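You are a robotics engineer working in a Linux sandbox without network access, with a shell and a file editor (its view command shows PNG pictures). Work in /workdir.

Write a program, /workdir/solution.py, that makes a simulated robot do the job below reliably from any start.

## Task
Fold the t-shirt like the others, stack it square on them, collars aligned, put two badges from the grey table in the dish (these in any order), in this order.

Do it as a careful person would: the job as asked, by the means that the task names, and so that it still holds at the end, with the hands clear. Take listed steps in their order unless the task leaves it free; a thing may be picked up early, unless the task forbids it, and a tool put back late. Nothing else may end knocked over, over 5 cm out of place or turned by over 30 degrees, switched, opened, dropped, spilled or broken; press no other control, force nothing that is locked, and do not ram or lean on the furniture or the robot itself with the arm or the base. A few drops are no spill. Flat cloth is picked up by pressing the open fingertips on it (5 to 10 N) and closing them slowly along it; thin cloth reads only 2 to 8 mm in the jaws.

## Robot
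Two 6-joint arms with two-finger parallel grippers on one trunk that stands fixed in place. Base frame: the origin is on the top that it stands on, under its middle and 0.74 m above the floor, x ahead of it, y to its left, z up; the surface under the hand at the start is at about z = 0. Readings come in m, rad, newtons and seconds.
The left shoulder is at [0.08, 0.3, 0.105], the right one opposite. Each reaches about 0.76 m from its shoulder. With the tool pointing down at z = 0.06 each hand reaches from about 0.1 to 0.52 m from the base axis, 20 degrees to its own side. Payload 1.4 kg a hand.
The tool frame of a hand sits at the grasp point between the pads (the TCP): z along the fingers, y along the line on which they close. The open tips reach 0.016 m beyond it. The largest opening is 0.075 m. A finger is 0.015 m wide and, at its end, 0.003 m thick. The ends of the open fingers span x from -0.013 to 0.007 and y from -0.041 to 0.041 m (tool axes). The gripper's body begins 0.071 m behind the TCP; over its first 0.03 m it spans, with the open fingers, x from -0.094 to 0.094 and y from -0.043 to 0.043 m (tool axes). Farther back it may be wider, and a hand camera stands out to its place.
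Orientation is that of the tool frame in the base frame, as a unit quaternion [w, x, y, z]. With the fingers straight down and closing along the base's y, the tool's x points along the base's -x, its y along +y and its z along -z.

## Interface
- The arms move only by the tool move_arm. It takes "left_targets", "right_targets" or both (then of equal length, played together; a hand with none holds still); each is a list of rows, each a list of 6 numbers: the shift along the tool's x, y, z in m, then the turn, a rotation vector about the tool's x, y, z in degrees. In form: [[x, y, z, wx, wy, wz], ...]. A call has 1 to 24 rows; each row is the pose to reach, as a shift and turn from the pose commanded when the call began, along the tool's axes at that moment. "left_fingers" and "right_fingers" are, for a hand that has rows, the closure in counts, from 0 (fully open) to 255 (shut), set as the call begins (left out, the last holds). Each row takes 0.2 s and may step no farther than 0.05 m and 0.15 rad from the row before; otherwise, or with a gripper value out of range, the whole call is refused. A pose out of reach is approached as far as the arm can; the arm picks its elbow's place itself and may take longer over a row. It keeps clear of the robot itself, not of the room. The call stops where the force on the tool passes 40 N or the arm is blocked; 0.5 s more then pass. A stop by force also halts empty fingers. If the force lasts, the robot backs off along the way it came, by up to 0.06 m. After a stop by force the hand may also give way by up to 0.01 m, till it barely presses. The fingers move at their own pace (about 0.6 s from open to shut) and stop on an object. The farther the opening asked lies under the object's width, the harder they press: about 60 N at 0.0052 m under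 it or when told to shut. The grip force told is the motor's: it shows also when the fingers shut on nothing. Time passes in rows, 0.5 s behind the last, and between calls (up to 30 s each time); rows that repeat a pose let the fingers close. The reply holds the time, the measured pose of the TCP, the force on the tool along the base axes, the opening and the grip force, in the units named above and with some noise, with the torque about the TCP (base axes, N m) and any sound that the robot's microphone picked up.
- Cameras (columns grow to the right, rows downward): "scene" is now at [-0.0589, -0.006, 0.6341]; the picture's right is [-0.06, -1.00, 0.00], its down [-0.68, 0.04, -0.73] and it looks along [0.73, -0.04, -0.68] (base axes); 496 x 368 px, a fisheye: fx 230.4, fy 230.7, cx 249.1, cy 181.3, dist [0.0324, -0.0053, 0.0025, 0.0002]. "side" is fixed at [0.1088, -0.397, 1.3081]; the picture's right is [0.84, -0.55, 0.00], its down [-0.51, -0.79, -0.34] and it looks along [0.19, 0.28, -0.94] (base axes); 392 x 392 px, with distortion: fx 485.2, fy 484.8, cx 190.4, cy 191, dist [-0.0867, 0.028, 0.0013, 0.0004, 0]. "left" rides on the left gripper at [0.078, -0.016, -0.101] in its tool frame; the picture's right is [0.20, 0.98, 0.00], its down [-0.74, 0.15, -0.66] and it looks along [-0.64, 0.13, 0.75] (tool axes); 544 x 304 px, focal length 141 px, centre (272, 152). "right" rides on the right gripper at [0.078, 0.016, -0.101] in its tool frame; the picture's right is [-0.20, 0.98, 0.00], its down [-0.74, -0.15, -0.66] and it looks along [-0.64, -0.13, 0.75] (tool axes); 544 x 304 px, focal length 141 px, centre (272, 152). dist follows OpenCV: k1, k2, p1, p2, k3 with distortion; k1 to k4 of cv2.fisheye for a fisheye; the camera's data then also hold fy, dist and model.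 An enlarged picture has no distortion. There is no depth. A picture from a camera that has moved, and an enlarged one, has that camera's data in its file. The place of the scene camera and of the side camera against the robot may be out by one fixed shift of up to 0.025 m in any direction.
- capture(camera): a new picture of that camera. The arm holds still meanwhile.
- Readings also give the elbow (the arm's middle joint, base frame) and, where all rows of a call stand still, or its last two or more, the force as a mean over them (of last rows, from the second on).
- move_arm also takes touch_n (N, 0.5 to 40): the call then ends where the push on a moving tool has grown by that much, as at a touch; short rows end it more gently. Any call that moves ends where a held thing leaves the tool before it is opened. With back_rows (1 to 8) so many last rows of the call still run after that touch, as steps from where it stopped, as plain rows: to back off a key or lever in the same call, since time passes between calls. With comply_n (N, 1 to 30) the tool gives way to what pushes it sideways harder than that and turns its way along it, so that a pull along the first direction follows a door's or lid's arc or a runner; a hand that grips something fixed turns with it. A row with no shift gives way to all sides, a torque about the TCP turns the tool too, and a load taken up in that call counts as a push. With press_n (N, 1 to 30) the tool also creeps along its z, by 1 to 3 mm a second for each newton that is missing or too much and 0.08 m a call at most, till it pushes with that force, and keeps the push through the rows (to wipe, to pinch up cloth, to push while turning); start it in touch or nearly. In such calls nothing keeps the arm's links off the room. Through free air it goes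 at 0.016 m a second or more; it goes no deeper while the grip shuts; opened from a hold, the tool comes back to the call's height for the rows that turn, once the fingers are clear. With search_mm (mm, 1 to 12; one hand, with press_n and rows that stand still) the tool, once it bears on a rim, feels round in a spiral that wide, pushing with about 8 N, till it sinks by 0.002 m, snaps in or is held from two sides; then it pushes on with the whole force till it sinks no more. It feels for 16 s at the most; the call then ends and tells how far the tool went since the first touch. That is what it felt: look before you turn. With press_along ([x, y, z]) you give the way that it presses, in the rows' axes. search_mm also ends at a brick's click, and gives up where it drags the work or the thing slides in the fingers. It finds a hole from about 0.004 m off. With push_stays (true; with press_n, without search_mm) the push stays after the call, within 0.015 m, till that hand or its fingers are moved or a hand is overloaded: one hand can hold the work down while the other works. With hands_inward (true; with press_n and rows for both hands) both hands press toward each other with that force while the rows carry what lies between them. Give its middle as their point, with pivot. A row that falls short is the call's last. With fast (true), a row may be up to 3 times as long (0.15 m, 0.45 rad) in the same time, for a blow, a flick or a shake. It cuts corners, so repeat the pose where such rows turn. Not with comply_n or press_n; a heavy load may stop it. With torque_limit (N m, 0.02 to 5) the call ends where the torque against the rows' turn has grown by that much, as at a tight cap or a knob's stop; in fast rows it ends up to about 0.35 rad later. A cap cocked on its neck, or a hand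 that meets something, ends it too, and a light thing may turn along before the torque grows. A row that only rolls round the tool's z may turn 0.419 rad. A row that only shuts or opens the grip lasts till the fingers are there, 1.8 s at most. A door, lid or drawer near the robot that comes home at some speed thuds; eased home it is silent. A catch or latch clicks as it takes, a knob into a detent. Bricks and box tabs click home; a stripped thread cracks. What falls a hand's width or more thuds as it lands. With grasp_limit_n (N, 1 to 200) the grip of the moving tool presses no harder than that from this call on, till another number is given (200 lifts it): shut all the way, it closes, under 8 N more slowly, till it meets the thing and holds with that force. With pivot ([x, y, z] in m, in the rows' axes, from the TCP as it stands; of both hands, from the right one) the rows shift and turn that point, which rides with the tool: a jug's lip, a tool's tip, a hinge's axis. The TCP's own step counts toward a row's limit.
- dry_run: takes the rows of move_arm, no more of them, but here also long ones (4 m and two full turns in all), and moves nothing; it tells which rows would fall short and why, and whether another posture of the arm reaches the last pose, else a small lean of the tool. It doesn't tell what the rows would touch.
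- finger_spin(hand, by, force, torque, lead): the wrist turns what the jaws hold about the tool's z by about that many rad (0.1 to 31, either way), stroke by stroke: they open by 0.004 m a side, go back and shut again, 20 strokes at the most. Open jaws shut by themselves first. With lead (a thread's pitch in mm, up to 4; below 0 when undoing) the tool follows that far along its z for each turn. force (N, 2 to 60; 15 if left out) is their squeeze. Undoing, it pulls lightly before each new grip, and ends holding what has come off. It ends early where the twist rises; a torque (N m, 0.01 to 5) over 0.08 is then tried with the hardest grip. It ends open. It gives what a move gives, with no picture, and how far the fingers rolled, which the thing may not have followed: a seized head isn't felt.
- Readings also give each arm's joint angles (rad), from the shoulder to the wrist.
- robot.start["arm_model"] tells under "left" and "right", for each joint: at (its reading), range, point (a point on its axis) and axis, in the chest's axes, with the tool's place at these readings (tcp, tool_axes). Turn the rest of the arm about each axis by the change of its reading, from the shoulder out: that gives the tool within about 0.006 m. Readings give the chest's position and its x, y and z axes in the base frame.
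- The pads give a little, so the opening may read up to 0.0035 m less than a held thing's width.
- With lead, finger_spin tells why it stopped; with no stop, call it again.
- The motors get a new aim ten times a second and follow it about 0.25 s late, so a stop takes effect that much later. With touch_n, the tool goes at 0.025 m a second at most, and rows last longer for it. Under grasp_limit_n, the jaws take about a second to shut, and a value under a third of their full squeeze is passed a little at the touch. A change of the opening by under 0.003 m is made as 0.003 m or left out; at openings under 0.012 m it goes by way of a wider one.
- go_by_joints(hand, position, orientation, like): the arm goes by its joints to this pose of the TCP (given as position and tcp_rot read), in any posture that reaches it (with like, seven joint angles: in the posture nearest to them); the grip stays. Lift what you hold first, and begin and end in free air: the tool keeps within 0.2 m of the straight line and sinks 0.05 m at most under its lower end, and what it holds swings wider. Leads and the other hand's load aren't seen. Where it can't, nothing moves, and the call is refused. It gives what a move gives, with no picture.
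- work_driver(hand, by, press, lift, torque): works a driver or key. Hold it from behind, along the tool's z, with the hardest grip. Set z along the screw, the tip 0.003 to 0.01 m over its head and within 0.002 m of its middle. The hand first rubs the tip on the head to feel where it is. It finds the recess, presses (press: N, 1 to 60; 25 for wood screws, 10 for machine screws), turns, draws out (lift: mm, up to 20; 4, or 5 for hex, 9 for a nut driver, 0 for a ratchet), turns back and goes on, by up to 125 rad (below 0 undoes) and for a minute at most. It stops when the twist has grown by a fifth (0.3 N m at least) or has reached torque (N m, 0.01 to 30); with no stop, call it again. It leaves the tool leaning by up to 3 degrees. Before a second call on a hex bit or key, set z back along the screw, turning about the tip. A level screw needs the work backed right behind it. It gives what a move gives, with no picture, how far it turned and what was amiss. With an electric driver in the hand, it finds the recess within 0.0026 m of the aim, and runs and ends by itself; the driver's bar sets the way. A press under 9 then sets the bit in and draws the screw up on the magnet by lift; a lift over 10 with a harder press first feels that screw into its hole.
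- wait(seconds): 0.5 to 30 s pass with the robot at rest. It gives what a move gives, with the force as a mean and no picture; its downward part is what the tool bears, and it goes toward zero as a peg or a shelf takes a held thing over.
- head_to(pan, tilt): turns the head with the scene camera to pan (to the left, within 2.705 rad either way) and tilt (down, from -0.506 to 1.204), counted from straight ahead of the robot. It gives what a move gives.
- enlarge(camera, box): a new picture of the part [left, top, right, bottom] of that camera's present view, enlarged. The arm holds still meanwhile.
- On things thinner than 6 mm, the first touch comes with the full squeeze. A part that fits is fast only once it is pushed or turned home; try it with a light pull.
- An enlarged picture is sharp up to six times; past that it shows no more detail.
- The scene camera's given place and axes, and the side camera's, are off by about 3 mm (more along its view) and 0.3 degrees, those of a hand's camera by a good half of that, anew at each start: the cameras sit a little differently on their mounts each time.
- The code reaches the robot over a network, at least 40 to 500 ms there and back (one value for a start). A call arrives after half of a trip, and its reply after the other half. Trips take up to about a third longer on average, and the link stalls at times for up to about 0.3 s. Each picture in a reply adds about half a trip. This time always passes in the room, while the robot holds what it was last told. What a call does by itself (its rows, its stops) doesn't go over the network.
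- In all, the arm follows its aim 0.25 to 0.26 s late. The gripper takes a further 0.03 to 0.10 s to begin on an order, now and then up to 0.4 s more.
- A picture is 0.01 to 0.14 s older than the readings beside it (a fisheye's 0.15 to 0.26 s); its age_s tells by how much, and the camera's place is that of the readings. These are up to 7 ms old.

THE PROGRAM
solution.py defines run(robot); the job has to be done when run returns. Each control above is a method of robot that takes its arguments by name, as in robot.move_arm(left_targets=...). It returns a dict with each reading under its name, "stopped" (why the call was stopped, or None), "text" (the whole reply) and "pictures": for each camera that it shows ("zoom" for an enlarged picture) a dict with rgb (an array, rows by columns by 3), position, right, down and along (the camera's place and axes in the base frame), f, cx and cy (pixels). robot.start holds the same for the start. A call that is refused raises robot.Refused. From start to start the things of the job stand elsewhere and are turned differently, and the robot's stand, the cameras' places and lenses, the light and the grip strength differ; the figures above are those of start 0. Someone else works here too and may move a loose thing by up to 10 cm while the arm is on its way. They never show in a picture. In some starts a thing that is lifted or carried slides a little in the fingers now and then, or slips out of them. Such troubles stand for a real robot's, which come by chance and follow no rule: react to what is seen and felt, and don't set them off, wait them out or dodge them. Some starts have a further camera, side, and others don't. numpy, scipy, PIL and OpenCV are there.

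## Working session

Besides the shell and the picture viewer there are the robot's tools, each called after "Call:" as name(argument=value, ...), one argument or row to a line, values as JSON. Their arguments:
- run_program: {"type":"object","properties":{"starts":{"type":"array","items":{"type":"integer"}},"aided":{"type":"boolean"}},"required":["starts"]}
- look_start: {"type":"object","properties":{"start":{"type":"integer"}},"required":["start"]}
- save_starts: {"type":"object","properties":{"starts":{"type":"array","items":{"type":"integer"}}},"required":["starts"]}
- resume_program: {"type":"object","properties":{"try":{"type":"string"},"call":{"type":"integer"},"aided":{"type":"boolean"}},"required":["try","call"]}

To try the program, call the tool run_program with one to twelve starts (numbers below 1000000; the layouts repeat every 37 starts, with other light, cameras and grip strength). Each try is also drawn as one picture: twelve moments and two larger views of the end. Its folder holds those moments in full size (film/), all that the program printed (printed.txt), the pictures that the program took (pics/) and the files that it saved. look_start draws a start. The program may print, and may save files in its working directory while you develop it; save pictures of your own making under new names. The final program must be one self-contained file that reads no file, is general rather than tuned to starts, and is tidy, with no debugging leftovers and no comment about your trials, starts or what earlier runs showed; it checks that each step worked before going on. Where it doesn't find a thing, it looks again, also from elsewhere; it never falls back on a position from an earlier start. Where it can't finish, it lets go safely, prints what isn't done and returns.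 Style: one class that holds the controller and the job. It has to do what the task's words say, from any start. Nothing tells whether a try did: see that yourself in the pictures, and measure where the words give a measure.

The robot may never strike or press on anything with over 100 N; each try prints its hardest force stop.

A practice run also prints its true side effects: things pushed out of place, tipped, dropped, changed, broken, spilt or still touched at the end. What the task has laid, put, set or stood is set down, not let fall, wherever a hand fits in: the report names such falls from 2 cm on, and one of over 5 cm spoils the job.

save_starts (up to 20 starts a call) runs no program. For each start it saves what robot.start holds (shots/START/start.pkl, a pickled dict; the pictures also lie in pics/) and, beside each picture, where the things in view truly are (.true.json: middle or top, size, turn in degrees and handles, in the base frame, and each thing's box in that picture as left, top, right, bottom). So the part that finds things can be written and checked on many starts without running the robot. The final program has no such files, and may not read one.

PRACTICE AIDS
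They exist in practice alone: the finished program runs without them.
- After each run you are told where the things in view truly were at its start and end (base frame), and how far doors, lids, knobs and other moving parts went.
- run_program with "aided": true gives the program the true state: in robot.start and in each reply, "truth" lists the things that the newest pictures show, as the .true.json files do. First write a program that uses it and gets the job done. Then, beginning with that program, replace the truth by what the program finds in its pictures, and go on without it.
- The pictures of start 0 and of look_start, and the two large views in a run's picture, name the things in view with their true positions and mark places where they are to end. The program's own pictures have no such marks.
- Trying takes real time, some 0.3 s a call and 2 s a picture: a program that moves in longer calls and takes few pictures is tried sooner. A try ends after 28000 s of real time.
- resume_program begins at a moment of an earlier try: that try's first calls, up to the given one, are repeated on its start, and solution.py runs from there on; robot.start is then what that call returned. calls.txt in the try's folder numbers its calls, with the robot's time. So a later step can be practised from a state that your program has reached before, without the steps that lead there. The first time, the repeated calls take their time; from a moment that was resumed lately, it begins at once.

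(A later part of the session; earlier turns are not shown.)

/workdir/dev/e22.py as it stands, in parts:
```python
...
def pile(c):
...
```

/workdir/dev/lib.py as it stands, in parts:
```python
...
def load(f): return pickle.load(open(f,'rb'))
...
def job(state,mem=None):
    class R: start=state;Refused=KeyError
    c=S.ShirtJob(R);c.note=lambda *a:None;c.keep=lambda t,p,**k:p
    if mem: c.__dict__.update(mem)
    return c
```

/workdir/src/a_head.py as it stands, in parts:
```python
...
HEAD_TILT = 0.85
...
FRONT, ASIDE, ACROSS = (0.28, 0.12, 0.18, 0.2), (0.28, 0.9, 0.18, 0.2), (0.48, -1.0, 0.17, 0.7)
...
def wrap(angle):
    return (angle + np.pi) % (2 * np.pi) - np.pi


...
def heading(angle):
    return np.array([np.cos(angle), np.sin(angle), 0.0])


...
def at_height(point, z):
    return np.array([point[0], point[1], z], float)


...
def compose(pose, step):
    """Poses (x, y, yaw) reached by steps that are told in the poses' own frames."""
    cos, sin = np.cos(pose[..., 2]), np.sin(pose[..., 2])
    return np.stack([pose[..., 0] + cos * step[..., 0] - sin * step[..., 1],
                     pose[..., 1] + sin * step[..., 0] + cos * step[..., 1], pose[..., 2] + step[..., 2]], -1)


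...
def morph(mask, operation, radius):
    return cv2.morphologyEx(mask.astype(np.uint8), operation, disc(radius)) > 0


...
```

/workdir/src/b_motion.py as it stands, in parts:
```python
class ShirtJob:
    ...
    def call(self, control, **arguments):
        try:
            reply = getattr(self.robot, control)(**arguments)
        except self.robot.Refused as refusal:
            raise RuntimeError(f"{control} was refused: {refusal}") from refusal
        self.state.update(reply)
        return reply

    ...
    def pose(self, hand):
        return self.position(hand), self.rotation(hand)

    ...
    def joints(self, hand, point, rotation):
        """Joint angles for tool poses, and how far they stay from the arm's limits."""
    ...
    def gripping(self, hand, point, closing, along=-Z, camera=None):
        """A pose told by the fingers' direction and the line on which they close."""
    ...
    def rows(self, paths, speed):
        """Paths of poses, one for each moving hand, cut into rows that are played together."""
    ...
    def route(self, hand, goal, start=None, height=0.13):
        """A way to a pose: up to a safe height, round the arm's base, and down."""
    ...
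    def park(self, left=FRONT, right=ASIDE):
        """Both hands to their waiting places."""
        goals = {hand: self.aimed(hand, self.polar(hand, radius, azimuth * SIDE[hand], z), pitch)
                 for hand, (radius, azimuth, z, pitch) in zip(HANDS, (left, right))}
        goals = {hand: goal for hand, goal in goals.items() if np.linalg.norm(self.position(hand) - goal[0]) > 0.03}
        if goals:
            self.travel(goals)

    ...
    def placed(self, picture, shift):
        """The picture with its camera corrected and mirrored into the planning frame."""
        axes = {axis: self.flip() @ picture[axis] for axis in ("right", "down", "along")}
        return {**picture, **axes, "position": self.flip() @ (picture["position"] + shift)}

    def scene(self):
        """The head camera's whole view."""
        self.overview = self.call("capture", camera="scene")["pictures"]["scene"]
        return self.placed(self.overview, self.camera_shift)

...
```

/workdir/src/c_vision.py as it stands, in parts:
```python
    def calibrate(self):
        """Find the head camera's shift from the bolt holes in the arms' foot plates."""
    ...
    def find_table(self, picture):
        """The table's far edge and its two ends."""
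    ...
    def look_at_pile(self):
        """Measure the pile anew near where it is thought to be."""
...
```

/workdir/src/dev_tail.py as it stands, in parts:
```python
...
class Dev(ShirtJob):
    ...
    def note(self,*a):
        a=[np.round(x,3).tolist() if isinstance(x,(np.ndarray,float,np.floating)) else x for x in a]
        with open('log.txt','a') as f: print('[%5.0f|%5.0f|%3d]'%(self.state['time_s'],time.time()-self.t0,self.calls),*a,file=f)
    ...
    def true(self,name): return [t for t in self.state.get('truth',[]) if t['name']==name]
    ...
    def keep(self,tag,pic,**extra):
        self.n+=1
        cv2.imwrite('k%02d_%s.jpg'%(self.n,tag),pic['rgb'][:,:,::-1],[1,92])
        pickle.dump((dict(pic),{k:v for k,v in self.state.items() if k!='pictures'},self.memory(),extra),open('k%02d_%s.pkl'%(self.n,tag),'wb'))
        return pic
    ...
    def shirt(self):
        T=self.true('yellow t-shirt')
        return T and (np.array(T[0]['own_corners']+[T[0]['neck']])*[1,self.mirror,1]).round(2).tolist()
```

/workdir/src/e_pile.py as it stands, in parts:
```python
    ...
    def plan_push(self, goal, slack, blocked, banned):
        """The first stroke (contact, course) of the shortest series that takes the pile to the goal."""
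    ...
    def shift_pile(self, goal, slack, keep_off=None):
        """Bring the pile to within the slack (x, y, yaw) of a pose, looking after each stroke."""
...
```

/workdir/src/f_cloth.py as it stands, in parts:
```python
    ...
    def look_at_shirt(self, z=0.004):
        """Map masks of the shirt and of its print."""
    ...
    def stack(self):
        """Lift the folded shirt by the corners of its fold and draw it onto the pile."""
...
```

```bash
cd /workdir; cat src/build.sh; cat dev/x15.py; echo ------; cat dev/e20.py; echo -----; cat dev/e22.py; echo ----; cat dev/m.py dev/lib.py dev/t_plan.py
```

```text
#!/bin/bash
# build.sh experiment  -> development solution.py
cd /workdir/src; cat a_head.py b_motion.py $(ls [c-h]_*.py 2>/dev/null) dev_tail.py $1 > /workdir/solution.py; python3 -m py_compile /workdir/solution.py
def outline(c,tag,yc=-0.06):
    p=dict(c.look_table(tag,yc));p['position']=np.array(p['position'])-[0.012,0.004,0]
    im=ortho(p,0.08,0.56,-0.36,0.132,0.002,0.006).astype(float)
    m=((im[...,0]+im[...,1])/2>1.6*im[...,2]+10)&(im[...,1]>0.55*im[...,0])
    m=cv2.morphologyEx(m.astype(np.uint8),cv2.MORPH_OPEN,np.ones((3,3)))
    n,lab,st,_=cv2.connectedComponentsWithStats(m);i,j=np.nonzero(lab==1+np.argmax(st[1:,4]))
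    return np.c_[0.56-0.002*i,0.132-0.002*j]
def nip2(c,poses,opening=0.035,force=6):
    for k in range(3):
        c.move({h:[(p+[0,0,0.06],R)] for h,(p,R) in poses.items()},fingers={h:255*(1-opening/0.075) for h in poses},speed=0.3,fast=True)
        c.move({h:[(p,R)] for h,(p,R) in poses.items()},speed=0.15)
        c.still(list(poses),5,press_n=force);c.still(list(poses),1,fingers=255);c.log('nip',*[c.info(h) for h in poses])
        poses={h:v for h,v in poses.items() if c.gap(h)<0.0004}
        if not poses: return
        opening+=0.012
    raise StopIteration('nip')
def leg(c,pts,yc,W,speed=0.2,**kw):
    ps=[two(c,x,yc,W,z,t,d) for x,z,t,d in pts];return c.move({h:[p[h] for p in ps] for h in HANDS},speed=speed,**kw)
def clear(c):
    c.move({h:[(c.pos(h)+[0,0.005*SIDE[h],0.1],c.rot(h))] for h in HANDS},speed=0.24)
    paths={}
    for h in HANDS:
        az=0.15 if h=='left' else -0.9;p=c.polar(h,0.28,az,0.18)
        paths[h]=[(q,c.orient(h,q,c.azim(h,q),0.2)) for q in c.arc(h,c.pos(h),p,4)+[p]]
    c.move(paths,speed=0.4,fast=True)
def tang(c,h,p,tilt,dyaw=0):
    p=np.array(p,float);return p,c.fix(h,p,c.orient(h,p,c.azim(h,p)+dyaw,tilt))
def reach(c,poses):
    c.move({h:[(a,c.orient(h,a,c.azim(h,a),0.4)) for a in c.arc(h,c.pos(h),p+[0,0,0.1],3)] for h,(p,R) in poses.items()},speed=0.4,fast=True)
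def swing(c,ends,heights,speed=0.15):
    paths={}
    for h,(b,R1) in ends.items():
        a,R0=c.pos(h),c.rot(h);rv=Rot.from_matrix(R1@R0.T).as_rotvec()
        paths[h]=[(a+(b-a)*(1-np.cos(np.pi*s))/2+[0,0,heights[h]*np.sin(np.pi*s)],Rot.from_rotvec(rv*s).as_matrix()@R0) for s in np.linspace(0,1,7)[1:]]
    c.move(paths,speed=speed)
def approach(c,poses):
    return {h:[(a,c.fix(h,a,rz(c.azim(h,a)-c.azim(h,p))@R)) for a in c.arc(h,c.pos(h),p+[0,0,0.07],4)]+[(p+[0,0,0.06],R),(p,R)] for h,(p,R) in poses.items()}
def squeeze(paths,d=0.006):
    u=unit(paths['left'][-1][0]-paths['right'][-1][0])
    return {h:[(p-SIDE[h]*u*d,R) for p,R in v] for h,v in paths.items()}
def grip(c,h,p,z,closing,cam=None):
    p=np.array(p,float);z=unit(z);y=np.array(closing,float);y=unit(y-z*(y@z))
    Rs=[np.c_[np.cross(k*y,z),k*y,z] for k in (1,-1)]
    if cam is None: R=min(Rs,key=lambda R:abs(c.ik(h,p,R)[0][5]))
    else: R=max(Rs,key=lambda R:R[:,0]@cam)
    return p,c.fix(h,p,R)
def inward(h,a,fwd=0.0): return about([0,1,0],-fwd)@np.array([0,-SIDE[h]*np.sin(a),-np.cos(a)])
def sides(c,P):
    x0=np.percentile(P[:,0],0.5)
    B=P[(P[:,0]>x0+0.06)&(P[:,0]<x0+0.16)];yc=(B[:,1].max()+B[:,1].min())/2
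    for s in (-1,1):
        v=s*(P[:,1]-yc);S=P[(P[:,0]>0.38)&(v>0.1)];vs=s*(S[:,1]-yc);vm=min(vs.max(),0.24);tip=S[vs>vm-0.025]
        far=np.array([tip[:,0].mean(),yc+s*(vm-0.018),0.024])
        Hm=P[P[:,0]<x0+0.06];vh=(s*(Hm[:,1]-yc)).max();xh=Hm[s*(Hm[:,1]-yc)>vh-0.04][:,0].min()
        near=np.array([xh+0.022,yc+s*(vh-0.011),0.024]);tn=0.65 if s<0 else 0.2
        poses={'right':tang(c,'right',far,0.5),'left':tang(c,'left',near,tn)};c.log(far,near)
        reach(c,poses);nip2(c,poses,0.04)
        ends={};hs={}
        for h,t in (('right',0.5),('left',tn)):
            p=poses[h][0].copy();r=s*(p[1]-yc)-0.095;p[1]-=s*(2*r-0.02);p[2]=0.032;hs[h]=0.7*r
            ends[h]=(p,c.fix(h,p,about([s,0,0],0.35 if h=='right' else 0)@(c.orient(h,p,c.azim(h,poses[h][0]),t))))
        swing(c,ends,hs);c.log('laid',c.info('left'),c.info('right'));c.still(HANDS,1,fingers=170);clear(c)
        P=outline(c,'side');c.log([(x,P[np.abs(P[:,0]-x)<0.005,1].min().round(3),P[np.abs(P[:,0]-x)<0.005,1].max().round(3)) for x in (0.18,0.25,0.32,0.4,0.48)])
    return P
------
def job(c):
    yc=-0.05;Y=np.pi/2
    c.look_table('s',yc);o=c.own()
    pts={'left':np.r_[o[0][:2]+[-0.008,-0.016],0.024],'right':np.r_[o[1][:2]+[-0.012,0.018],0.024]}
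    nip2(c,{h:(p,c.level(h,p,Y)) for h,p in pts.items()},0.04)
    c.keep('L',c.cap('left'));c.keep('R',c.cap('right'))
    W=np.linalg.norm(c.pos('left')-c.pos('right'))+0.005
    leg(c,[(0.45,0.15,0.2,0),(0.50,0.50,0.9,0)],yc,W,speed=0.24,hold=1);x=0.155
    leg(c,[(0.59,0.47,0.9,0),(0.57,0.38,0.9,0),(0.30,0.11,0.5,0.2),(x+0.05,0.05,0.4,0.5),(x,0.04,0.4,0.6)],yc,W);c.look_table('laid',yc)
    c.still(HANDS,1,fingers=170);clear(c)
    P=sides(c,outline(c,'o'))
    x0=np.percentile(P[:,0],0.5);x1=np.percentile(P[:,0],99.5);xp=x0+0.008
    Hm=P[np.abs(P[:,0]-x0-0.03)<0.015];yl,yr=Hm[:,1].max(),Hm[:,1].min();W=yl-yr-0.045;yc=(yl+yr)/2;c.log(x0,x1,yl,yr)
    best=None
    for al,ar in ((0.55,0.4),(0.7,0.4),(0.7,0.3),(0.85,0.3),(0.85,0.15),(0.7,0.55),(1.0,0.15)):
        poses={h:grip(c,h,[xp,yc+SIDE[h]*W/2,0.026],inward(h,a),[1,0,0]) for h,a in zip(HANDS,(al,ar))}
        r=dry(c,squeeze(approach(c,poses)));c.log(al,ar,r)
        if r=='ok' and best is None: best=poses
    if best is None: return
    c.move({h:v[:-2] for h,v in approach(c,best).items()},speed=0.4,fast=True);nip2(c,best,0.05)
    fold=x1-0.222;xe=2*fold-xp-0.025
    swing(c,{h:grip(c,h,[xe,yc+SIDE[h]*W/2,0.05],inward(h,0.6),[1,0,0],best[h][1][:,0]) for h in HANDS},{h:0.11 for h in HANDS});c.look_table('over',yc)
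    c.still(HANDS,1,fingers=150);clear(c)
    P=outline(c,'half');c.log(np.percentile(P,[0.5,99.5],axis=0))
def run(robot):
    c=X(robot)
    try: job(c)
    except StopIteration as e: c.log('gave up',e)
-----
def slabs(c,tag):
    c.cap('scene');T=sorted([t for t in c.state['truth'] if t['name'].startswith('folded')],key=lambda t:t['centre'][2])
    c.log(tag,[(t['centre'][:2],t['yaw']) for t in T],c.info('left'));return T
def pile(c):
    h='left';c.head(0.9,0.7);T=slabs(c,'start');p=np.array(T[-1]['centre']);a=np.radians(T[-1]['yaw']);lat=np.array([np.cos(a),np.sin(a),0]);ax=np.array([lat[1],-lat[0],0])
    v={0.475:0,0.49:1,0.51:2,0.53:3};v=v[min(v,key=lambda k:abs(k-p[1]))];c.log('variant',v)
    if v<2:
        q=np.r_[p[:2],0.062+0.022];_,R=grip(c,h,q,[0,0,-1],lat)
        c.move({h:[(q+[0,0,0.06],R),(q,R)]},fingers={h:0});c.still([h],5,press_n=(4,10)[v]);slabs(c,'pressed')
        c.move({h:[(c.pos(h)+0.08*lat,c.rot(h))]},speed=0.08,press_n=(4,10)[v]);slabs(c,'dragged')
        c.move({h:[(c.pos(h),rz(0.4)@c.rot(h))]},speed=0.08,press_n=(4,10)[v]);slabs(c,'turned')
        c.keep('s',c.zoom('scene',[100,60,400,360]))
        c.move({h:[(c.pos(h)+[0,0,0.06],c.rot(h))]});slabs(c,'left')
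    else:
        lean=(0.45,0.0)[v-2];z=-ax*0+lat*np.sin(lean)*-1+[0,0,-np.cos(lean)]
        q=np.r_[p[:2],0.024]+lat*0.13;_,R=grip(c,h,q,z,ax)
        c.move({h:[(np.r_[c.pos(h)[:2],0.16],c.rot(h)),(q+[0,0,0.12],R),(q,R)]},fingers={h:0});slabs(c,'down')
        c.keep('s',c.zoom('scene',[100,60,400,360]))
        c.move({h:[(q-lat*0.06,R)]},speed=0.08);slabs(c,'pushed')
        c.keep('s',c.cap('left'))
        c.move({h:[(q-lat*0.14,R)]},speed=0.12);slabs(c,'pushed')
        c.move({h:[(q-lat*0.12,R),(q-lat*0.12+[0,0,0.1],R)]});slabs(c,'left')
def fold(c):
    P=outline(c,'strip')
    x0=np.percentile(P[:,0],0.5);x1=np.percentile(P[:,0],99.5);xp=x1-0.018
    Hm=P[np.abs(P[:,0]-x1+0.035)<0.01];yl,yr=Hm[:,1].max(),Hm[:,1].min();W=min(yl-yr,0.19)-0.035;yc=(yl+yr)/2;c.log(x0,x1,yl,yr)
    G=lambda x,z,a=0.55,f=0.0,w=W:{h:grip(c,h,[x,yc+SIDE[h]*w/2,z],inward(h,a,f),about([0,1,0],-f)@[1,0,0],[-0.3,SIDE[h],0]) for h in HANDS}
    def go(pts,speed=0.15,**kw):
        ps=[G(*a) for a in pts];c.move({h:[p[h] for p in ps] for h in HANDS},speed=speed,**kw)
    best=G(xp,0.026,0.7);c.log(dry(c,squeeze(approach(c,best))),[best[h][1][:,1].round(2) for h in HANDS])
    c.move({h:v[:-2] for h,v in approach(c,best).items()},speed=0.4,fast=True);nip2(c,best,0.04)
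    c.keep('L',c.cap('left'));w=W+0.008
    go([(0.52,0.12,0.6,0.3,w),(0.51,0.25,0.6,0.7,w)]);P=outline(c,'up');xh=np.percentile(P[:,0],0.5);c.log('hem',xh)
    xe=xh-0.047+0.02
    go([(xe+0.17,0.20,0.5,0.9,w),(xe+0.07,0.125,0.45,1.0,w),(xe,0.06,0.4,1.0,w)]);c.look_table('down',yc)
    c.still(HANDS,1,fingers=170);c.move({h:[(c.pos(h)-c.rot(h)[:,2]*0.03,c.rot(h))] for h in HANDS});clear(c)
    P=outline(c,'half');c.log(np.percentile(P,[0.5,99.5],axis=0))
def run(robot):
    c=X(robot)
    try: pile(c) if c.state['time_s']<5 else fold(c)
    except StopIteration as e: c.log('gave up',e)
----
#!/usr/bin/env python3
import sys,glob,cv2,numpy as np,os
# usage: m.py out cols height files...
out,cols,H=sys.argv[1],int(sys.argv[2]),int(sys.argv[3])
fs=sys.argv[4:]
ims=[]
for f in fs:
    im=cv2.imread(f);s=H/im.shape[0];im=cv2.resize(im,None,fx=s,fy=s,interpolation=cv2.INTER_AREA if s<1 else cv2.INTER_CUBIC)
    cv2.putText(im,os.path.basename(f)[:-4],(3,14),0,0.45,(255,255,255),1);ims.append(im)
rows=[np.hstack(ims[i:i+cols]) for i in range(0,len(ims),cols)]
W=max(r.shape[1] for r in rows)
cv2.imwrite('/workdir/v/'+out+'.jpg',np.vstack([np.pad(r,((0,0),(0,W-r.shape[1]),(0,0))) for r in rows]),[1,88])
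import sys,pickle,glob,os,numpy as np,cv2,importlib.util
sp=importlib.util.spec_from_file_location('sol','/workdir/solution.py');S=importlib.util.module_from_spec(sp);sp.loader.exec_module(S)
def load(f): return pickle.load(open(f,'rb'))
def show(ims,cols,out='a',q=88):
    ims=[np.clip(i,0,255).astype(np.uint8) for i in ims];H=max(i.shape[0] for i in ims);W=max(i.shape[1] for i in ims)
    ims=[np.pad(i,((0,H-i.shape[0]),(0,W-i.shape[1]),(0,0))) for i in ims]
    while len(ims)%cols: ims.append(ims[0]*0)
    cv2.imwrite('/workdir/v/%s.jpg'%out,np.vstack([np.hstack(ims[i:i+cols]) for i in range(0,len(ims),cols)])[:,:,::-1],[1,q])
def label(im,t):
    im=np.ascontiguousarray(np.clip(im,0,255).astype(np.uint8));cv2.putText(im,str(t),(3,13),0,0.45,(255,255,255));return im
def job(state,mem=None):
    class R: start=state;Refused=KeyError
    c=S.ShirtJob(R);c.note=lambda *a:None;c.keep=lambda t,p,**k:p
    if mem: c.__dict__.update(mem)
    return c
import sys,time;sys.path.insert(0,'/workdir/dev')
from lib import *
from lay import truth
np.set_printoptions(precision=2,suppress=True,linewidth=200)
G=S.GRID
for s in range(37):
    T=truth(s);t=max([t for t in T if t['name'].startswith('folded')],key=lambda t:t['centre'][2]);m=np.sign(t['centre'][1])
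    home=np.array([t['centre'][0],m*t['centre'][1],S.wrap(m*np.radians(t['yaw']-90))])
    c=job({});c.table_far=0.5 if s in(18,20,23,29) else 0.65 if m<0 else 0.55
    c.table_left=min(e for e in (0.485,0.685,0.74,0.835) if e>home[1]+0.17)
    bl=(G[...,1]>c.table_left+0.01)|(G[...,0]<0)|((G[...,0]<0.105)&(G[...,1]<0.41));out='';t0=time.time();c.pile=home
    for goal,slack,st,ko in((np.array([0.365,0.28,0]),[0.025,0.02,0.2],False,(G[...,1]<0.08)&(G[...,0]>0.26)&(home[1]>0.33)),(home,[0.025,0.025,0.25],True,False)):
        c.stacked=st;out+=' | '
        for k in range(7):
            if np.linalg.norm(np.r_[c.pile[:2]-goal[:2],S.wrap(c.pile[2]-goal[2])]/slack)<1: break
            try: ct,co=c.plan_push(goal,slack,bl|ko,[])
            except RuntimeError: out+='FAIL';break
            c.pile=S.compose(c.pile,co[-1]);out+='s%d:%.2f/%.1f '%(round(ct[2]/1.57),0.02*(len(co)-1),co[-1,2])
    print(s,home,c.table_left,out,'%.1fs'%(time.time()-t0))
```

```bash
cd /workdir; cat dev/x11.py; cat dev/lay.py; ls runs | tail -30; ls v
```

```text
def dry(c,poses):
    a={}
    for h,ps in poses.items():
        p0,R0=c.pos(h),c.rot(h)
        a[h+'_targets']=[[float(v) for v in np.r_[R0.T@(np.array(p)-p0),np.degrees(Rot.from_matrix(R0.T@R).as_rotvec())]] for p,R in ps]
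    r=c.robot.dry_run(**a);t=r['text']
    import re
    if 'fall short' not in t: return 'ok'
    return ('O' if 'other arm' in t else 'B' if 'body' in t else 'R')+'%.0f'%(1000*max(float(x) for x in re.findall(r'short by ([\d.]+) m',t)))
def two(c,x,yc,W,z,tilt,dyaw=0):
    out={}
    for h in HANDS:
        p=np.array([x,yc+SIDE[h]*W/2,z]);az=c.azim(h,p)
        out[h]=(p,c.fix(h,p,about([np.sin(az),-np.cos(az),0],tilt)@c.orient(h,p,az+dyaw*SIDE[h],0)))
    return out
import json,glob,numpy as np,cv2
def truth(s):
    T={}
    for f in glob.glob('/workdir/shots/%d/pics/*.true.json'%s):
        for t in json.load(open(f))['things']:
            T[t['name'],tuple(t.get('centre',t.get('top')))]=t
    return list(T.values())
if __name__=='__main__':
  ims=[]
  for s in range(37):
    im=np.full((170,300,3),255,np.uint8);px=lambda x,y:(int((0.8-y)*190),int((0.72-x)*190))
    cv2.rectangle(im,px(0.57,0.25),px(0.13,-0.25),(220,220,220),-1)
    for k in (1,-1): cv2.rectangle(im,px(0.095,0.4*k),px(0.025,0.2*k),(0,0,0),-1)
    for t in truth(s):
        n=t['name']
        if n=='yellow t-shirt': cv2.circle(im,px(*t['centre'][:2]),18,(0,200,255),2)
        elif n!='badge dish':
            a=np.radians(t['yaw']);u=np.array([np.cos(a),np.sin(a)]);v=np.array([-u[1],u[0]]);c=np.array(t['centre'][:2]);w,l=t['size'][:2]
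            cv2.fillPoly(im,[np.array([px(*(c+u*w/2*i+v*l/2*j)) for i,j in((1,1),(1,-1),(-1,-1),(-1,1))])],{'badge':(0,0,255),'dish':(255,0,0)}.get(n,(0,160,200)))
    cv2.putText(im,str(s),(3,14),0,0.5,(0,0,0));cv2.rectangle(im,(0,0),(299,169),(0,0,0));ims.append(im)
  ims+=[ims[0]*0]*3
  cv2.imwrite('/workdir/v/a.jpg',np.vstack([np.hstack(ims[i:i+5]) for i in range(0,40,5)]))
015_start34
016_start34
017_start34
018_start34
019_start34
020_start34
021_start34
022_start34
023_start34
024_start34
025_start34
026_start34
027_start34
028_start0
028_start14
028_start23
028_start28
029_start0
029_start1
029_start13
029_start18
029_start2
029_start21
029_start25
029_start27
029_start30
029_start31
029_start36
029_start9
030_start34
a.jpg
b.jpg
scene_a.png
scene_b.png
scene_c.png
side_a.png
side_b.png
```

```bash
cd /workdir; cat > src/x1.py <<'EOF'
def run(robot):
    c=Dev(robot);c.call('head_to',pan=0.0,tilt=HEAD_TILT);c.park(FRONT,FRONT);c.scene();c.calibrate();c.find_table(c.scene())
    c.pile=np.array([0.264,0.234,0]);c.middle=-0.04
    try:
        c.shift_pile(np.array([0.365,0.28,0]),[0.025,0.02,0.2],morph(c.look_at_shirt(0.012)[0],cv2.MORPH_DILATE,0.02))
        c.stack();c.look_at_pile();c.keep('side',c.placed(c.call('capture',camera='side')['pictures']['side'],0));c.note(c.shirt(),c.true('yellow t-shirt'))
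        c.shift_pile(c.pile_home,[0.025,0.025,0.25]);c.note(c.shirt())
    except RuntimeError as e: c.note('failed',e)
EOF
src/build.sh x1.py
cat > dev/t_plan2.py <<'EOF'
import sys,time;sys.path.insert(0,'/workdir/dev')
from lib import *
np.set_printoptions(precision=3,suppress=True,linewidth=200)
G=S.GRID
c=job({});c.table_far=0.55;c.table_left=0.485;c.pile=np.array([0.264,0.234,0])
bl=(G[...,1]>c.table_left+0.01)|(G[...,0]<0)|((G[...,0]<0.105)&(G[...,1]<0.41))|((G[...,1]<0.08)&(G[...,0]>0.26))
goal=np.array([0.365,0.28,0]);slack=[0.025,0.02,0.2]
for k in range(7):
    if np.linalg.norm(np.r_[c.pile[:2]-goal[:2],S.wrap(c.pile[2]-goal[2])]/slack)<1: break
    ct,co=c.plan_push(goal,slack,bl,[]);print(ct,co[-1],S.compose(c.pile,ct));c.pile=S.compose(c.pile,co[-1]);print(c.pile)
EOF
python3 dev/t_plan2.py; python3 dev/t_plan.py; python3 dev/lay.py
```

```text
[-0.012  0.102  4.712] [-0.005 -0.019  0.14 ] [0.252 0.336 4.712]
[0.259 0.215 0.14 ]
[-0.119 -0.044  0.   ] [ 0.113  0.041 -0.096] [0.148 0.155 0.14 ]
[0.365 0.271 0.044]
0 [0.35 0.47 0.37] 0.685  | s3:0.20/-0.4  | s1:0.20/0.4  0.0s
1 [ 0.29  0.65 -0.47] 0.835  | s0:0.24/-0.2 s3:0.22/0.7  | s1:0.28/0.2 s1:0.10/-0.7  1.2s
2 [ 0.38  0.15 -0.19] 0.485  | s1:0.14/0.3  | s3:0.14/-0.3  0.0s
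3 [0.28 0.43 0.19] 0.685  | s3:0.18/-0.1  | s1:0.18/0.1  0.0s
4 [0.37 0.51 0.52] 0.685  | s3:0.24/-0.7 s2:0.06/0.2  | s1:0.24/0.4  0.6s
5 [0.35 0.63 0.4 ] 0.835  | s3:0.34/-0.3 s2:0.04/-0.1  | s1:0.26/0.2 s1:0.10/0.2  1.1s
6 [0.32 0.26 0.42] 0.485  | s0:0.06/-0.3  | s2:0.06/0.3  0.0s
7 [0.34 0.52 0.4 ] 0.74  | s3:0.24/-0.4  | s1:0.24/0.4  0.0s
8 [0.37 0.6  0.3 ] 0.835  | s3:0.32/-0.3  | s1:0.32/0.3  0.0s
9 [ 0.4   0.27 -0.56] 0.485  | s0:0.04/0.1 s2:0.08/0.4  | s3:0.12/-0.6 s1:0.12/0.1  1.1s
10 [0.34 0.58 0.33] 0.835  | s3:0.30/-0.2  | s1:0.30/0.2  0.0s
11 [0.34 0.42 0.26] 0.685  | s3:0.14/-0.3  | s1:0.14/0.3  0.0s
12 [0.31 0.26 0.28] 0.485  | s0:0.14/0.1 s2:0.08/-0.4  | s2:0.06/0.3  0.6s
13 [0.38 0.61 0.03] 0.835  | s3:0.34/0.0  | s1:0.24/0.0 s1:0.10/0.0  0.7s
14 [0.26 0.53 0.14] 0.74  | s3:0.28/-0.2  | s1:0.28/0.2  0.0s
15 [ 0.38  0.42 -0.44] 0.685  | s3:0.14/0.4  | s1:0.10/-0.3 s1:0.04/-0.1  0.6s
16 [0.34 0.49 0.28] 0.685  | s3:0.20/-0.4  | s1:0.20/0.4  0.0s
17 [0.3  0.6  0.56] 0.835  | s3:0.32/-0.6  | s1:0.32/0.6  0.0s
18 [ 0.29  0.32 -0.37] 0.685  | s1:0.10/0.5 s3:0.14/-0.1  | s2:0.08/-0.4  0.6s
19 [ 0.33  0.22 -0.31] 0.485  | s1:0.06/0.3  | s3:0.06/-0.3  0.0s
20 [0.29 0.21 0.  ] 0.485  | s0:0.06/0.0 s1:0.06/-0.0  | s2:0.08/0.0 s3:0.04/0.0  1.2s
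21 [0.17 0.56 2.81] 0.74  | s2:0.22/-1.5 s3:0.18/-1.3 s2:0.04/0.0  | s1:0.24/1.7 s0:0.14/1.0  2.4s
22 [ 0.23  0.61 -0.47] 0.835  | s0:0.28/-0.5 s3:0.14/1.0  | s1:0.26/0.2 s1:0.10/-0.7  1.2s
23 [ 0.33  0.51 -0.12] 0.685  | s0:0.06/0.1 s3:0.22/0.0  | s1:0.18/0.0 s1:0.06/-0.1  1.2s
24 [0.34 0.58 0.44] 0.835  | s3:0.30/-0.5  | s1:0.30/0.5  0.0s
25 [0.27 0.36 2.93] 0.685  | s3:0.20/-0.6 s1:0.22/-0.7 s3:0.24/-1.7  | s2:0.12/0.8 s0:0.24/1.7 s1:0.08/0.4  3.4s
26 [0.26 0.57 2.93] 0.835  | s2:0.28/-1.4 s2:0.22/-1.5  | s1:0.22/1.5 s0:0.18/1.3 s2:0.08/0.1  2.3s
27 [0.28 0.16 0.56] 0.485  | s0:0.12/-0.6 s1:0.06/0.0  | s3:0.10/0.3 s2:0.08/0.2  1.1s
28 [ 0.34  0.49 -0.1 ] 0.685  | s3:0.20/0.2  | s1:0.20/0.0  0.0s
29 [ 0.28  0.27 -0.51] 0.485  | s3:0.10/-0.3 s1:0.16/0.8  | s2:0.10/-0.5  0.4s
30 [ 0.35  0.62 -0.52] 0.835  | s3:0.30/0.5 s3:0.04/-0.0  | s1:0.18/0.0 s1:0.16/-0.5  1.2s
31 [0.33 0.4  0.49] 0.685  | s3:0.12/-0.6  | s1:0.12/0.6  0.0s
32 [ 0.4   0.45 -0.42] 0.685  | s3:0.16/0.5  | s1:0.10/-0.2 s1:0.06/-0.3  0.6s
33 [0.3  0.25 0.45] 0.485  | s0:0.08/-0.4  | s2:0.08/0.4  0.0s
34 [0.26 0.23 0.  ] 0.485  | s3:0.16/0.0 s1:0.22/0.0  | s2:0.12/0.0  0.6s
35 [0.29 0.47 0.17] 0.685  | s3:0.20/-0.2  | s1:0.20/0.2  0.0s
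36 [ 0.29  0.48 -0.42] 0.685  | s0:0.14/0.0 s3:0.14/0.4  | s1:0.16/-0.1 s2:0.10/-0.3  1.3s
```

View /workdir/v/a.jpg

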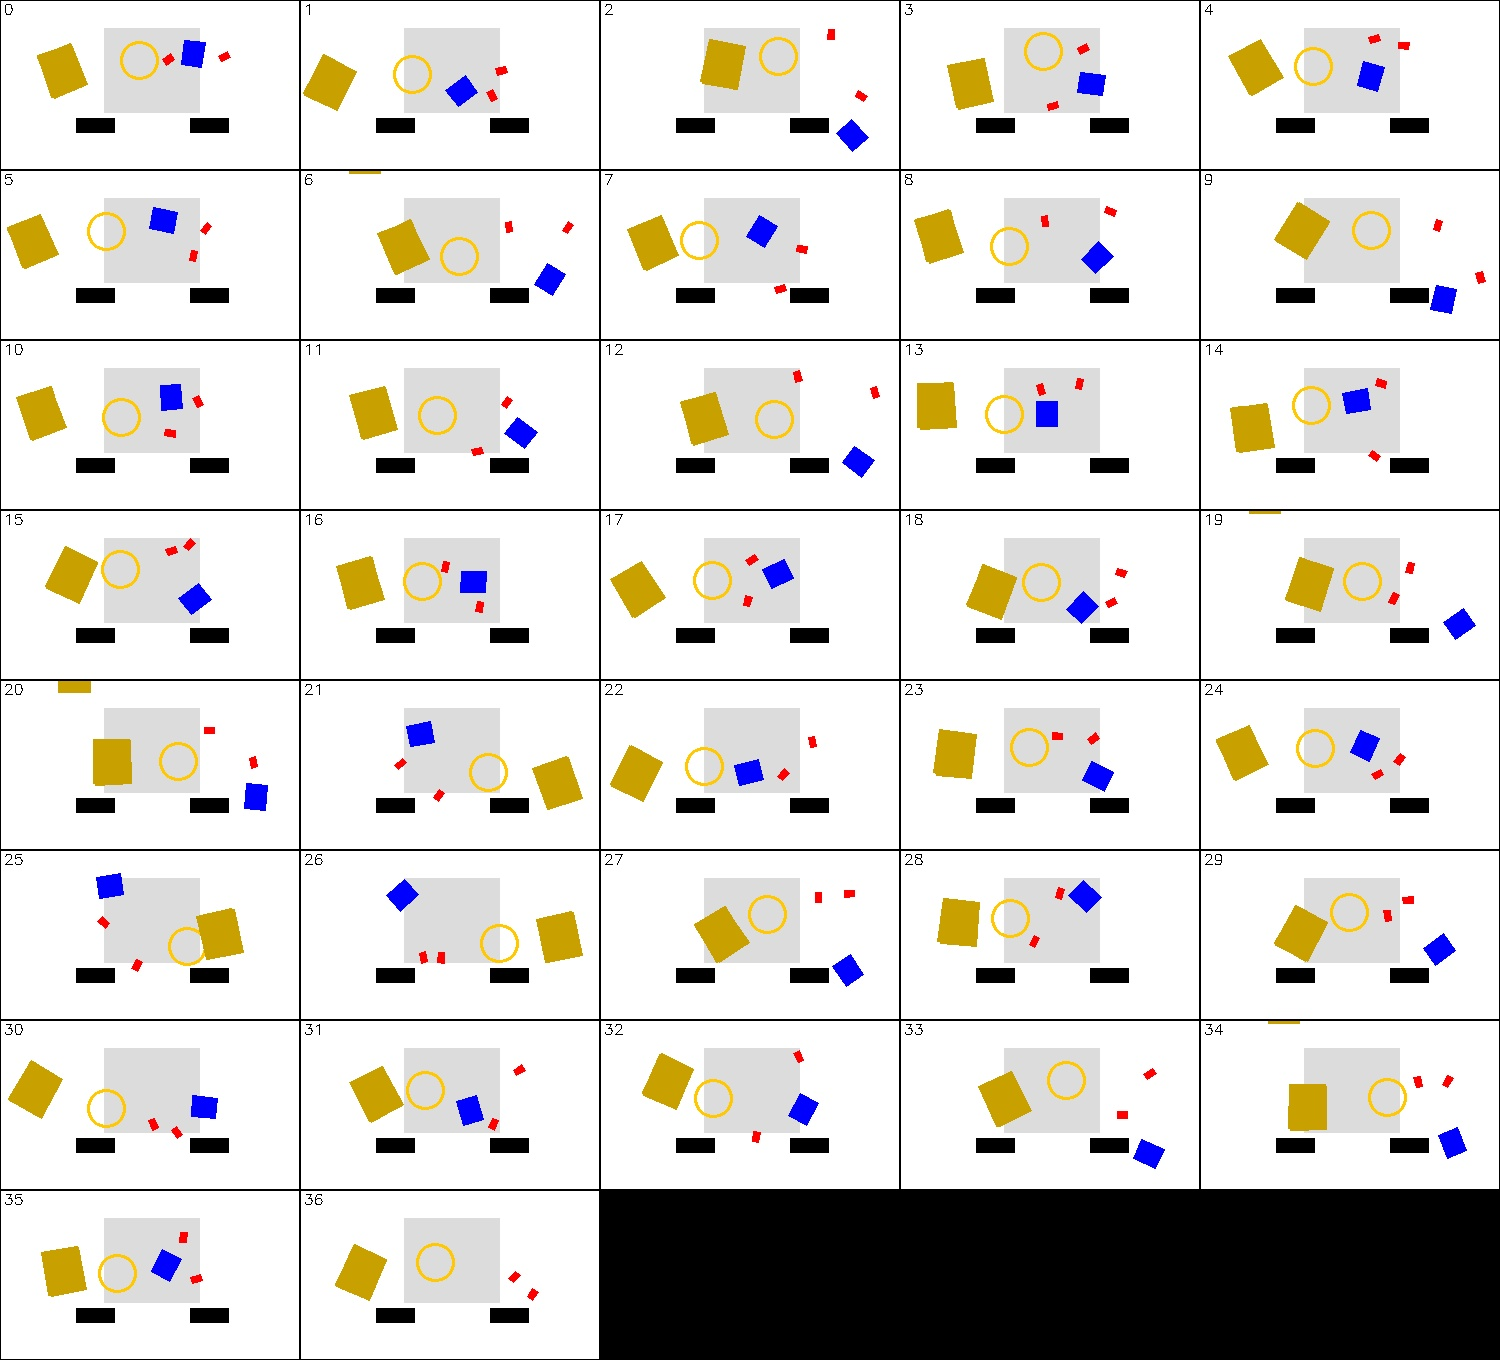

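Call:
resume_program(
  try="027_start34",
  call=90,
  aided=true,
)

```text
start 34: the program ran to its end; ended at 155 s after 11 calls; force stops 1, the hardest at 52 N; side effects: none; picture: runs/031_start34/film.png
truly, at the start (base frame, m): yellow t-shirt middle [0.311, -0.186, 0.022], its own corners (two of the hem, then the upper outer ends) [[0.364, -0.17, 0.003], [0.306, -0.191, 0.002], [0.287, -0.12, 0.001], [0.338, -0.306, 0.002]], the middle of its top edge [0.26, -0.214, 0.002], 22% lying open; badge middle [0.397, -0.503, 0.008], turned 148.0 degrees; badge dish top [0.072, -0.529, 0.004], turned 22.0 degrees; badge middle [0.393, -0.348, 0.008], turned 13.0 degrees; dish middle [0.072, -0.529, 0.015], turned 22.0 degrees; folded yellow t-shirt middle [0.264, 0.234, 0.052], turned 90.0 degrees; folded yellow t-shirt middle [0.256, 0.229, 0.031], turned 91.0 degrees; folded yellow t-shirt middle [0.264, 0.237, 0.01], turned 89.0 degrees; fire extinguisher middle [0.801, 0.359, 0.07], turned 0.0 degrees
truly, at the end (base frame, m): yellow t-shirt middle [0.388, -0.035, 0.016], its own corners (two of the hem, then the upper outer ends) [[0.332, 0.03, 0.027], [0.331, -0.039, 0.016], [0.378, -0.044, 0.015], [0.374, 0.023, 0.007]], the middle of its top edge [0.295, -0.037, 0.002], 28% lying open; badge middle [0.397, -0.503, 0.008], turned 148.0 degrees; badge dish top [0.072, -0.529, 0.004], turned 22.0 degrees; badge middle [0.393, -0.348, 0.008], turned 13.0 degrees; folded yellow t-shirt middle [0.264, 0.234, 0.052], turned 90.0 degrees; folded yellow t-shirt middle [0.256, 0.229, 0.031], turned 91.0 degrees; folded yellow t-shirt middle [0.264, 0.237, 0.01], turned 89.0 degrees; dish middle [0.072, -0.529, 0.015], turned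 22.0 degrees
```

```bash
cd /workdir; d=runs/$(ls runs | tail -1); echo $d; cat $d/log.txt; python3 dev/m.py a 4 360 $d/k*.jpg
```

```text
runs/031_start34
[  152|    9|  9] pile seen [0.259, 0.23, 0.002] 0.675 [(0.264, 0.237, -0.02), (0.256, 0.229, 0.02), (0.264, 0.234, 0.0)]
[  152|    9| 10] push [-0.012, 0.102, 4.712] [-0.005, -0.019, 0.14] -1 [[0.0, 0.0, -1.74], [0.0, 0.0, -1.49]]
[  155|   11| 11] failed the arm stopped: stopped in row 10 (left hand): the force on the tool passed its limit at 52 N (the readings are from after the stop); the commanded pose is now the measured one
```

View /workdir/v/a.jpg

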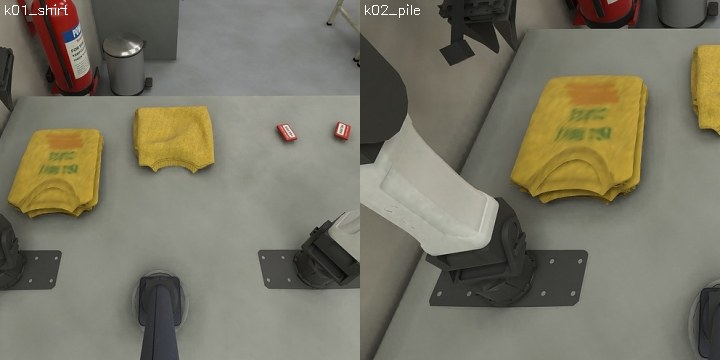

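```bash
cd /workdir; d=runs/031_start34; ls $d $d/film; tail -5 $d/calls.txt | cut -c1-1500
```

```text
runs/031_start34:
calls.txt
film
film.png
k01_shirt.jpg
k01_shirt.pkl
k02_pile.jpg
k02_pile.pkl
log.txt
pics
printed.txt
solution.py

runs/031_start34/film:
00_147s.png
01_147s.png
02_150s.png
03_150s.png
04_150s.png
05_150s.png
06_150s.png
07_150s.png
08_150s.png
09_150s.png
10_155s.png
11_155s.png
97 151.8 s move_arm
98 151.9 s enlarge
99 152.0 s enlarge
100 152.6 s dry_run
101 155.4 s move_arm
```

View /workdir/runs/031_start34/film.png

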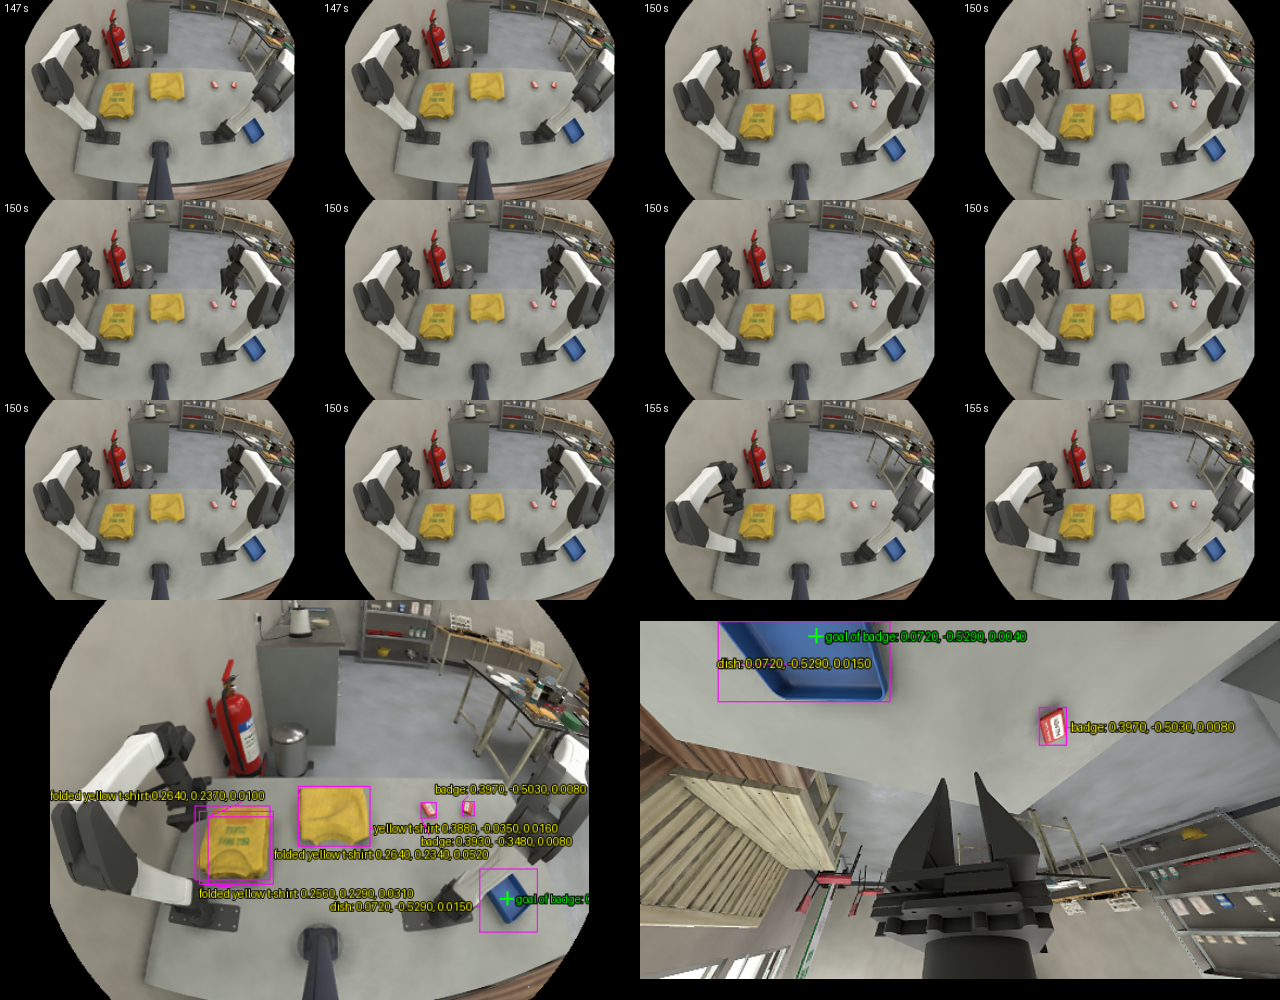

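```bash
cd /workdir; python3 - <<'EOF'
import cv2
im=cv2.imread('runs/031_start34/film/11_155s.png');print(im.shape)
h,w=im.shape[:2]
cv2.imwrite('v/a.jpg',cv2.resize(im[int(h*.15):int(h*.85),:w//2],None,fx=1000/h,fy=1000/h,interpolation=cv2.INTER_CUBIC))
EOF
cat runs/031_start34/printed.txt | tail
```

```text
(400, 640, 3)
```

View /workdir/v/a.jpg

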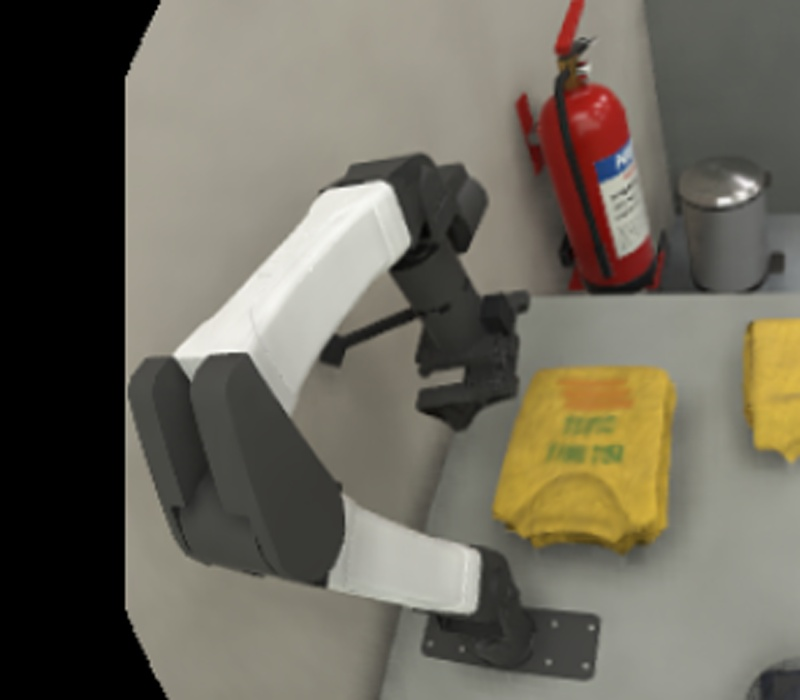

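```bash
cd /workdir; ls runs/031_start34/pics | tail; python3 - <<'EOF'
import sys;sys.path.insert(0,'dev')
from lib import *
np.set_printoptions(precision=3,suppress=True,linewidth=200)
pic,st,mem,ex=load('runs/031_start34/k02_pile.pkl')
c=job(st,mem);print(mem['table_left'],mem['table_right'],mem['table_far'],c.pose('left'))
ct=np.array([-0.012, 0.102, 4.712]);pl=S.compose(c.pile,ct);f=S.heading(pl[2]);a=S.heading(pl[2]+np.pi/2)
p=S.at_height(pl,0.117)-0.02*f;g=c.gripping('left',p,a,-S.Z,-f)
for i,(p,R) in enumerate(c.rows({'left':c.route('left',g)},0.4)['left']): print(i+1,p,p+R@[0.078,-0.016,-0.101],c.joints('left',p,R)[0])
EOF
```

```text
121_zoom.json
121_zoom.png
122_zoom.json
122_zoom.png
123_scene.json
123_scene.png
125_zoom.json
125_zoom.png
126_zoom.json
126_zoom.png
0.4359999999999996 -0.7620000000000015 0.5459999999999998 (array([0.335, 0.34 , 0.179]), array([[-0.97 , -0.147,  0.195],
       [-0.143,  0.989,  0.036],
       [-0.198,  0.007, -0.98 ]]))
1 [0.335 0.34  0.179] [0.242 0.309 0.263] [ 0.138  0.028  1.564  1.35   1.58  -0.008]
2 [0.325 0.343 0.173] [0.23  0.329 0.259] [0.122 0.005 1.613 1.349 1.582 0.191]
3 [0.315 0.346 0.167] [0.221 0.349 0.256] [ 0.102 -0.024  1.67   1.347  1.588  0.386]
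4 [0.305 0.348 0.161] [0.217 0.369 0.252] [ 0.087 -0.058  1.73   1.346  1.586  0.585]
5 [0.295 0.351 0.155] [0.216 0.387 0.249] [ 0.071 -0.097  1.795  1.346  1.589  0.784]
6 [0.294 0.355 0.149] [0.227 0.406 0.246] [ 0.068 -0.108  1.831  1.344  1.583  0.995]
7 [0.293 0.359 0.142] [0.241 0.422 0.242] [ 0.068 -0.121  1.87   1.344  1.582  1.21 ]
8 [0.272 0.358 0.136] [0.238 0.43  0.237] [ 0.063 -0.213  1.971  1.359  1.574  1.42 ]
9 [0.252 0.356 0.13 ] [0.236 0.434 0.231] [ 0.062 -0.306  2.063  1.384  1.571  1.634]
10 [0.252 0.356 0.117] [0.236 0.434 0.218] [ 0.062 -0.308  2.116  1.333  1.571  1.634]
```

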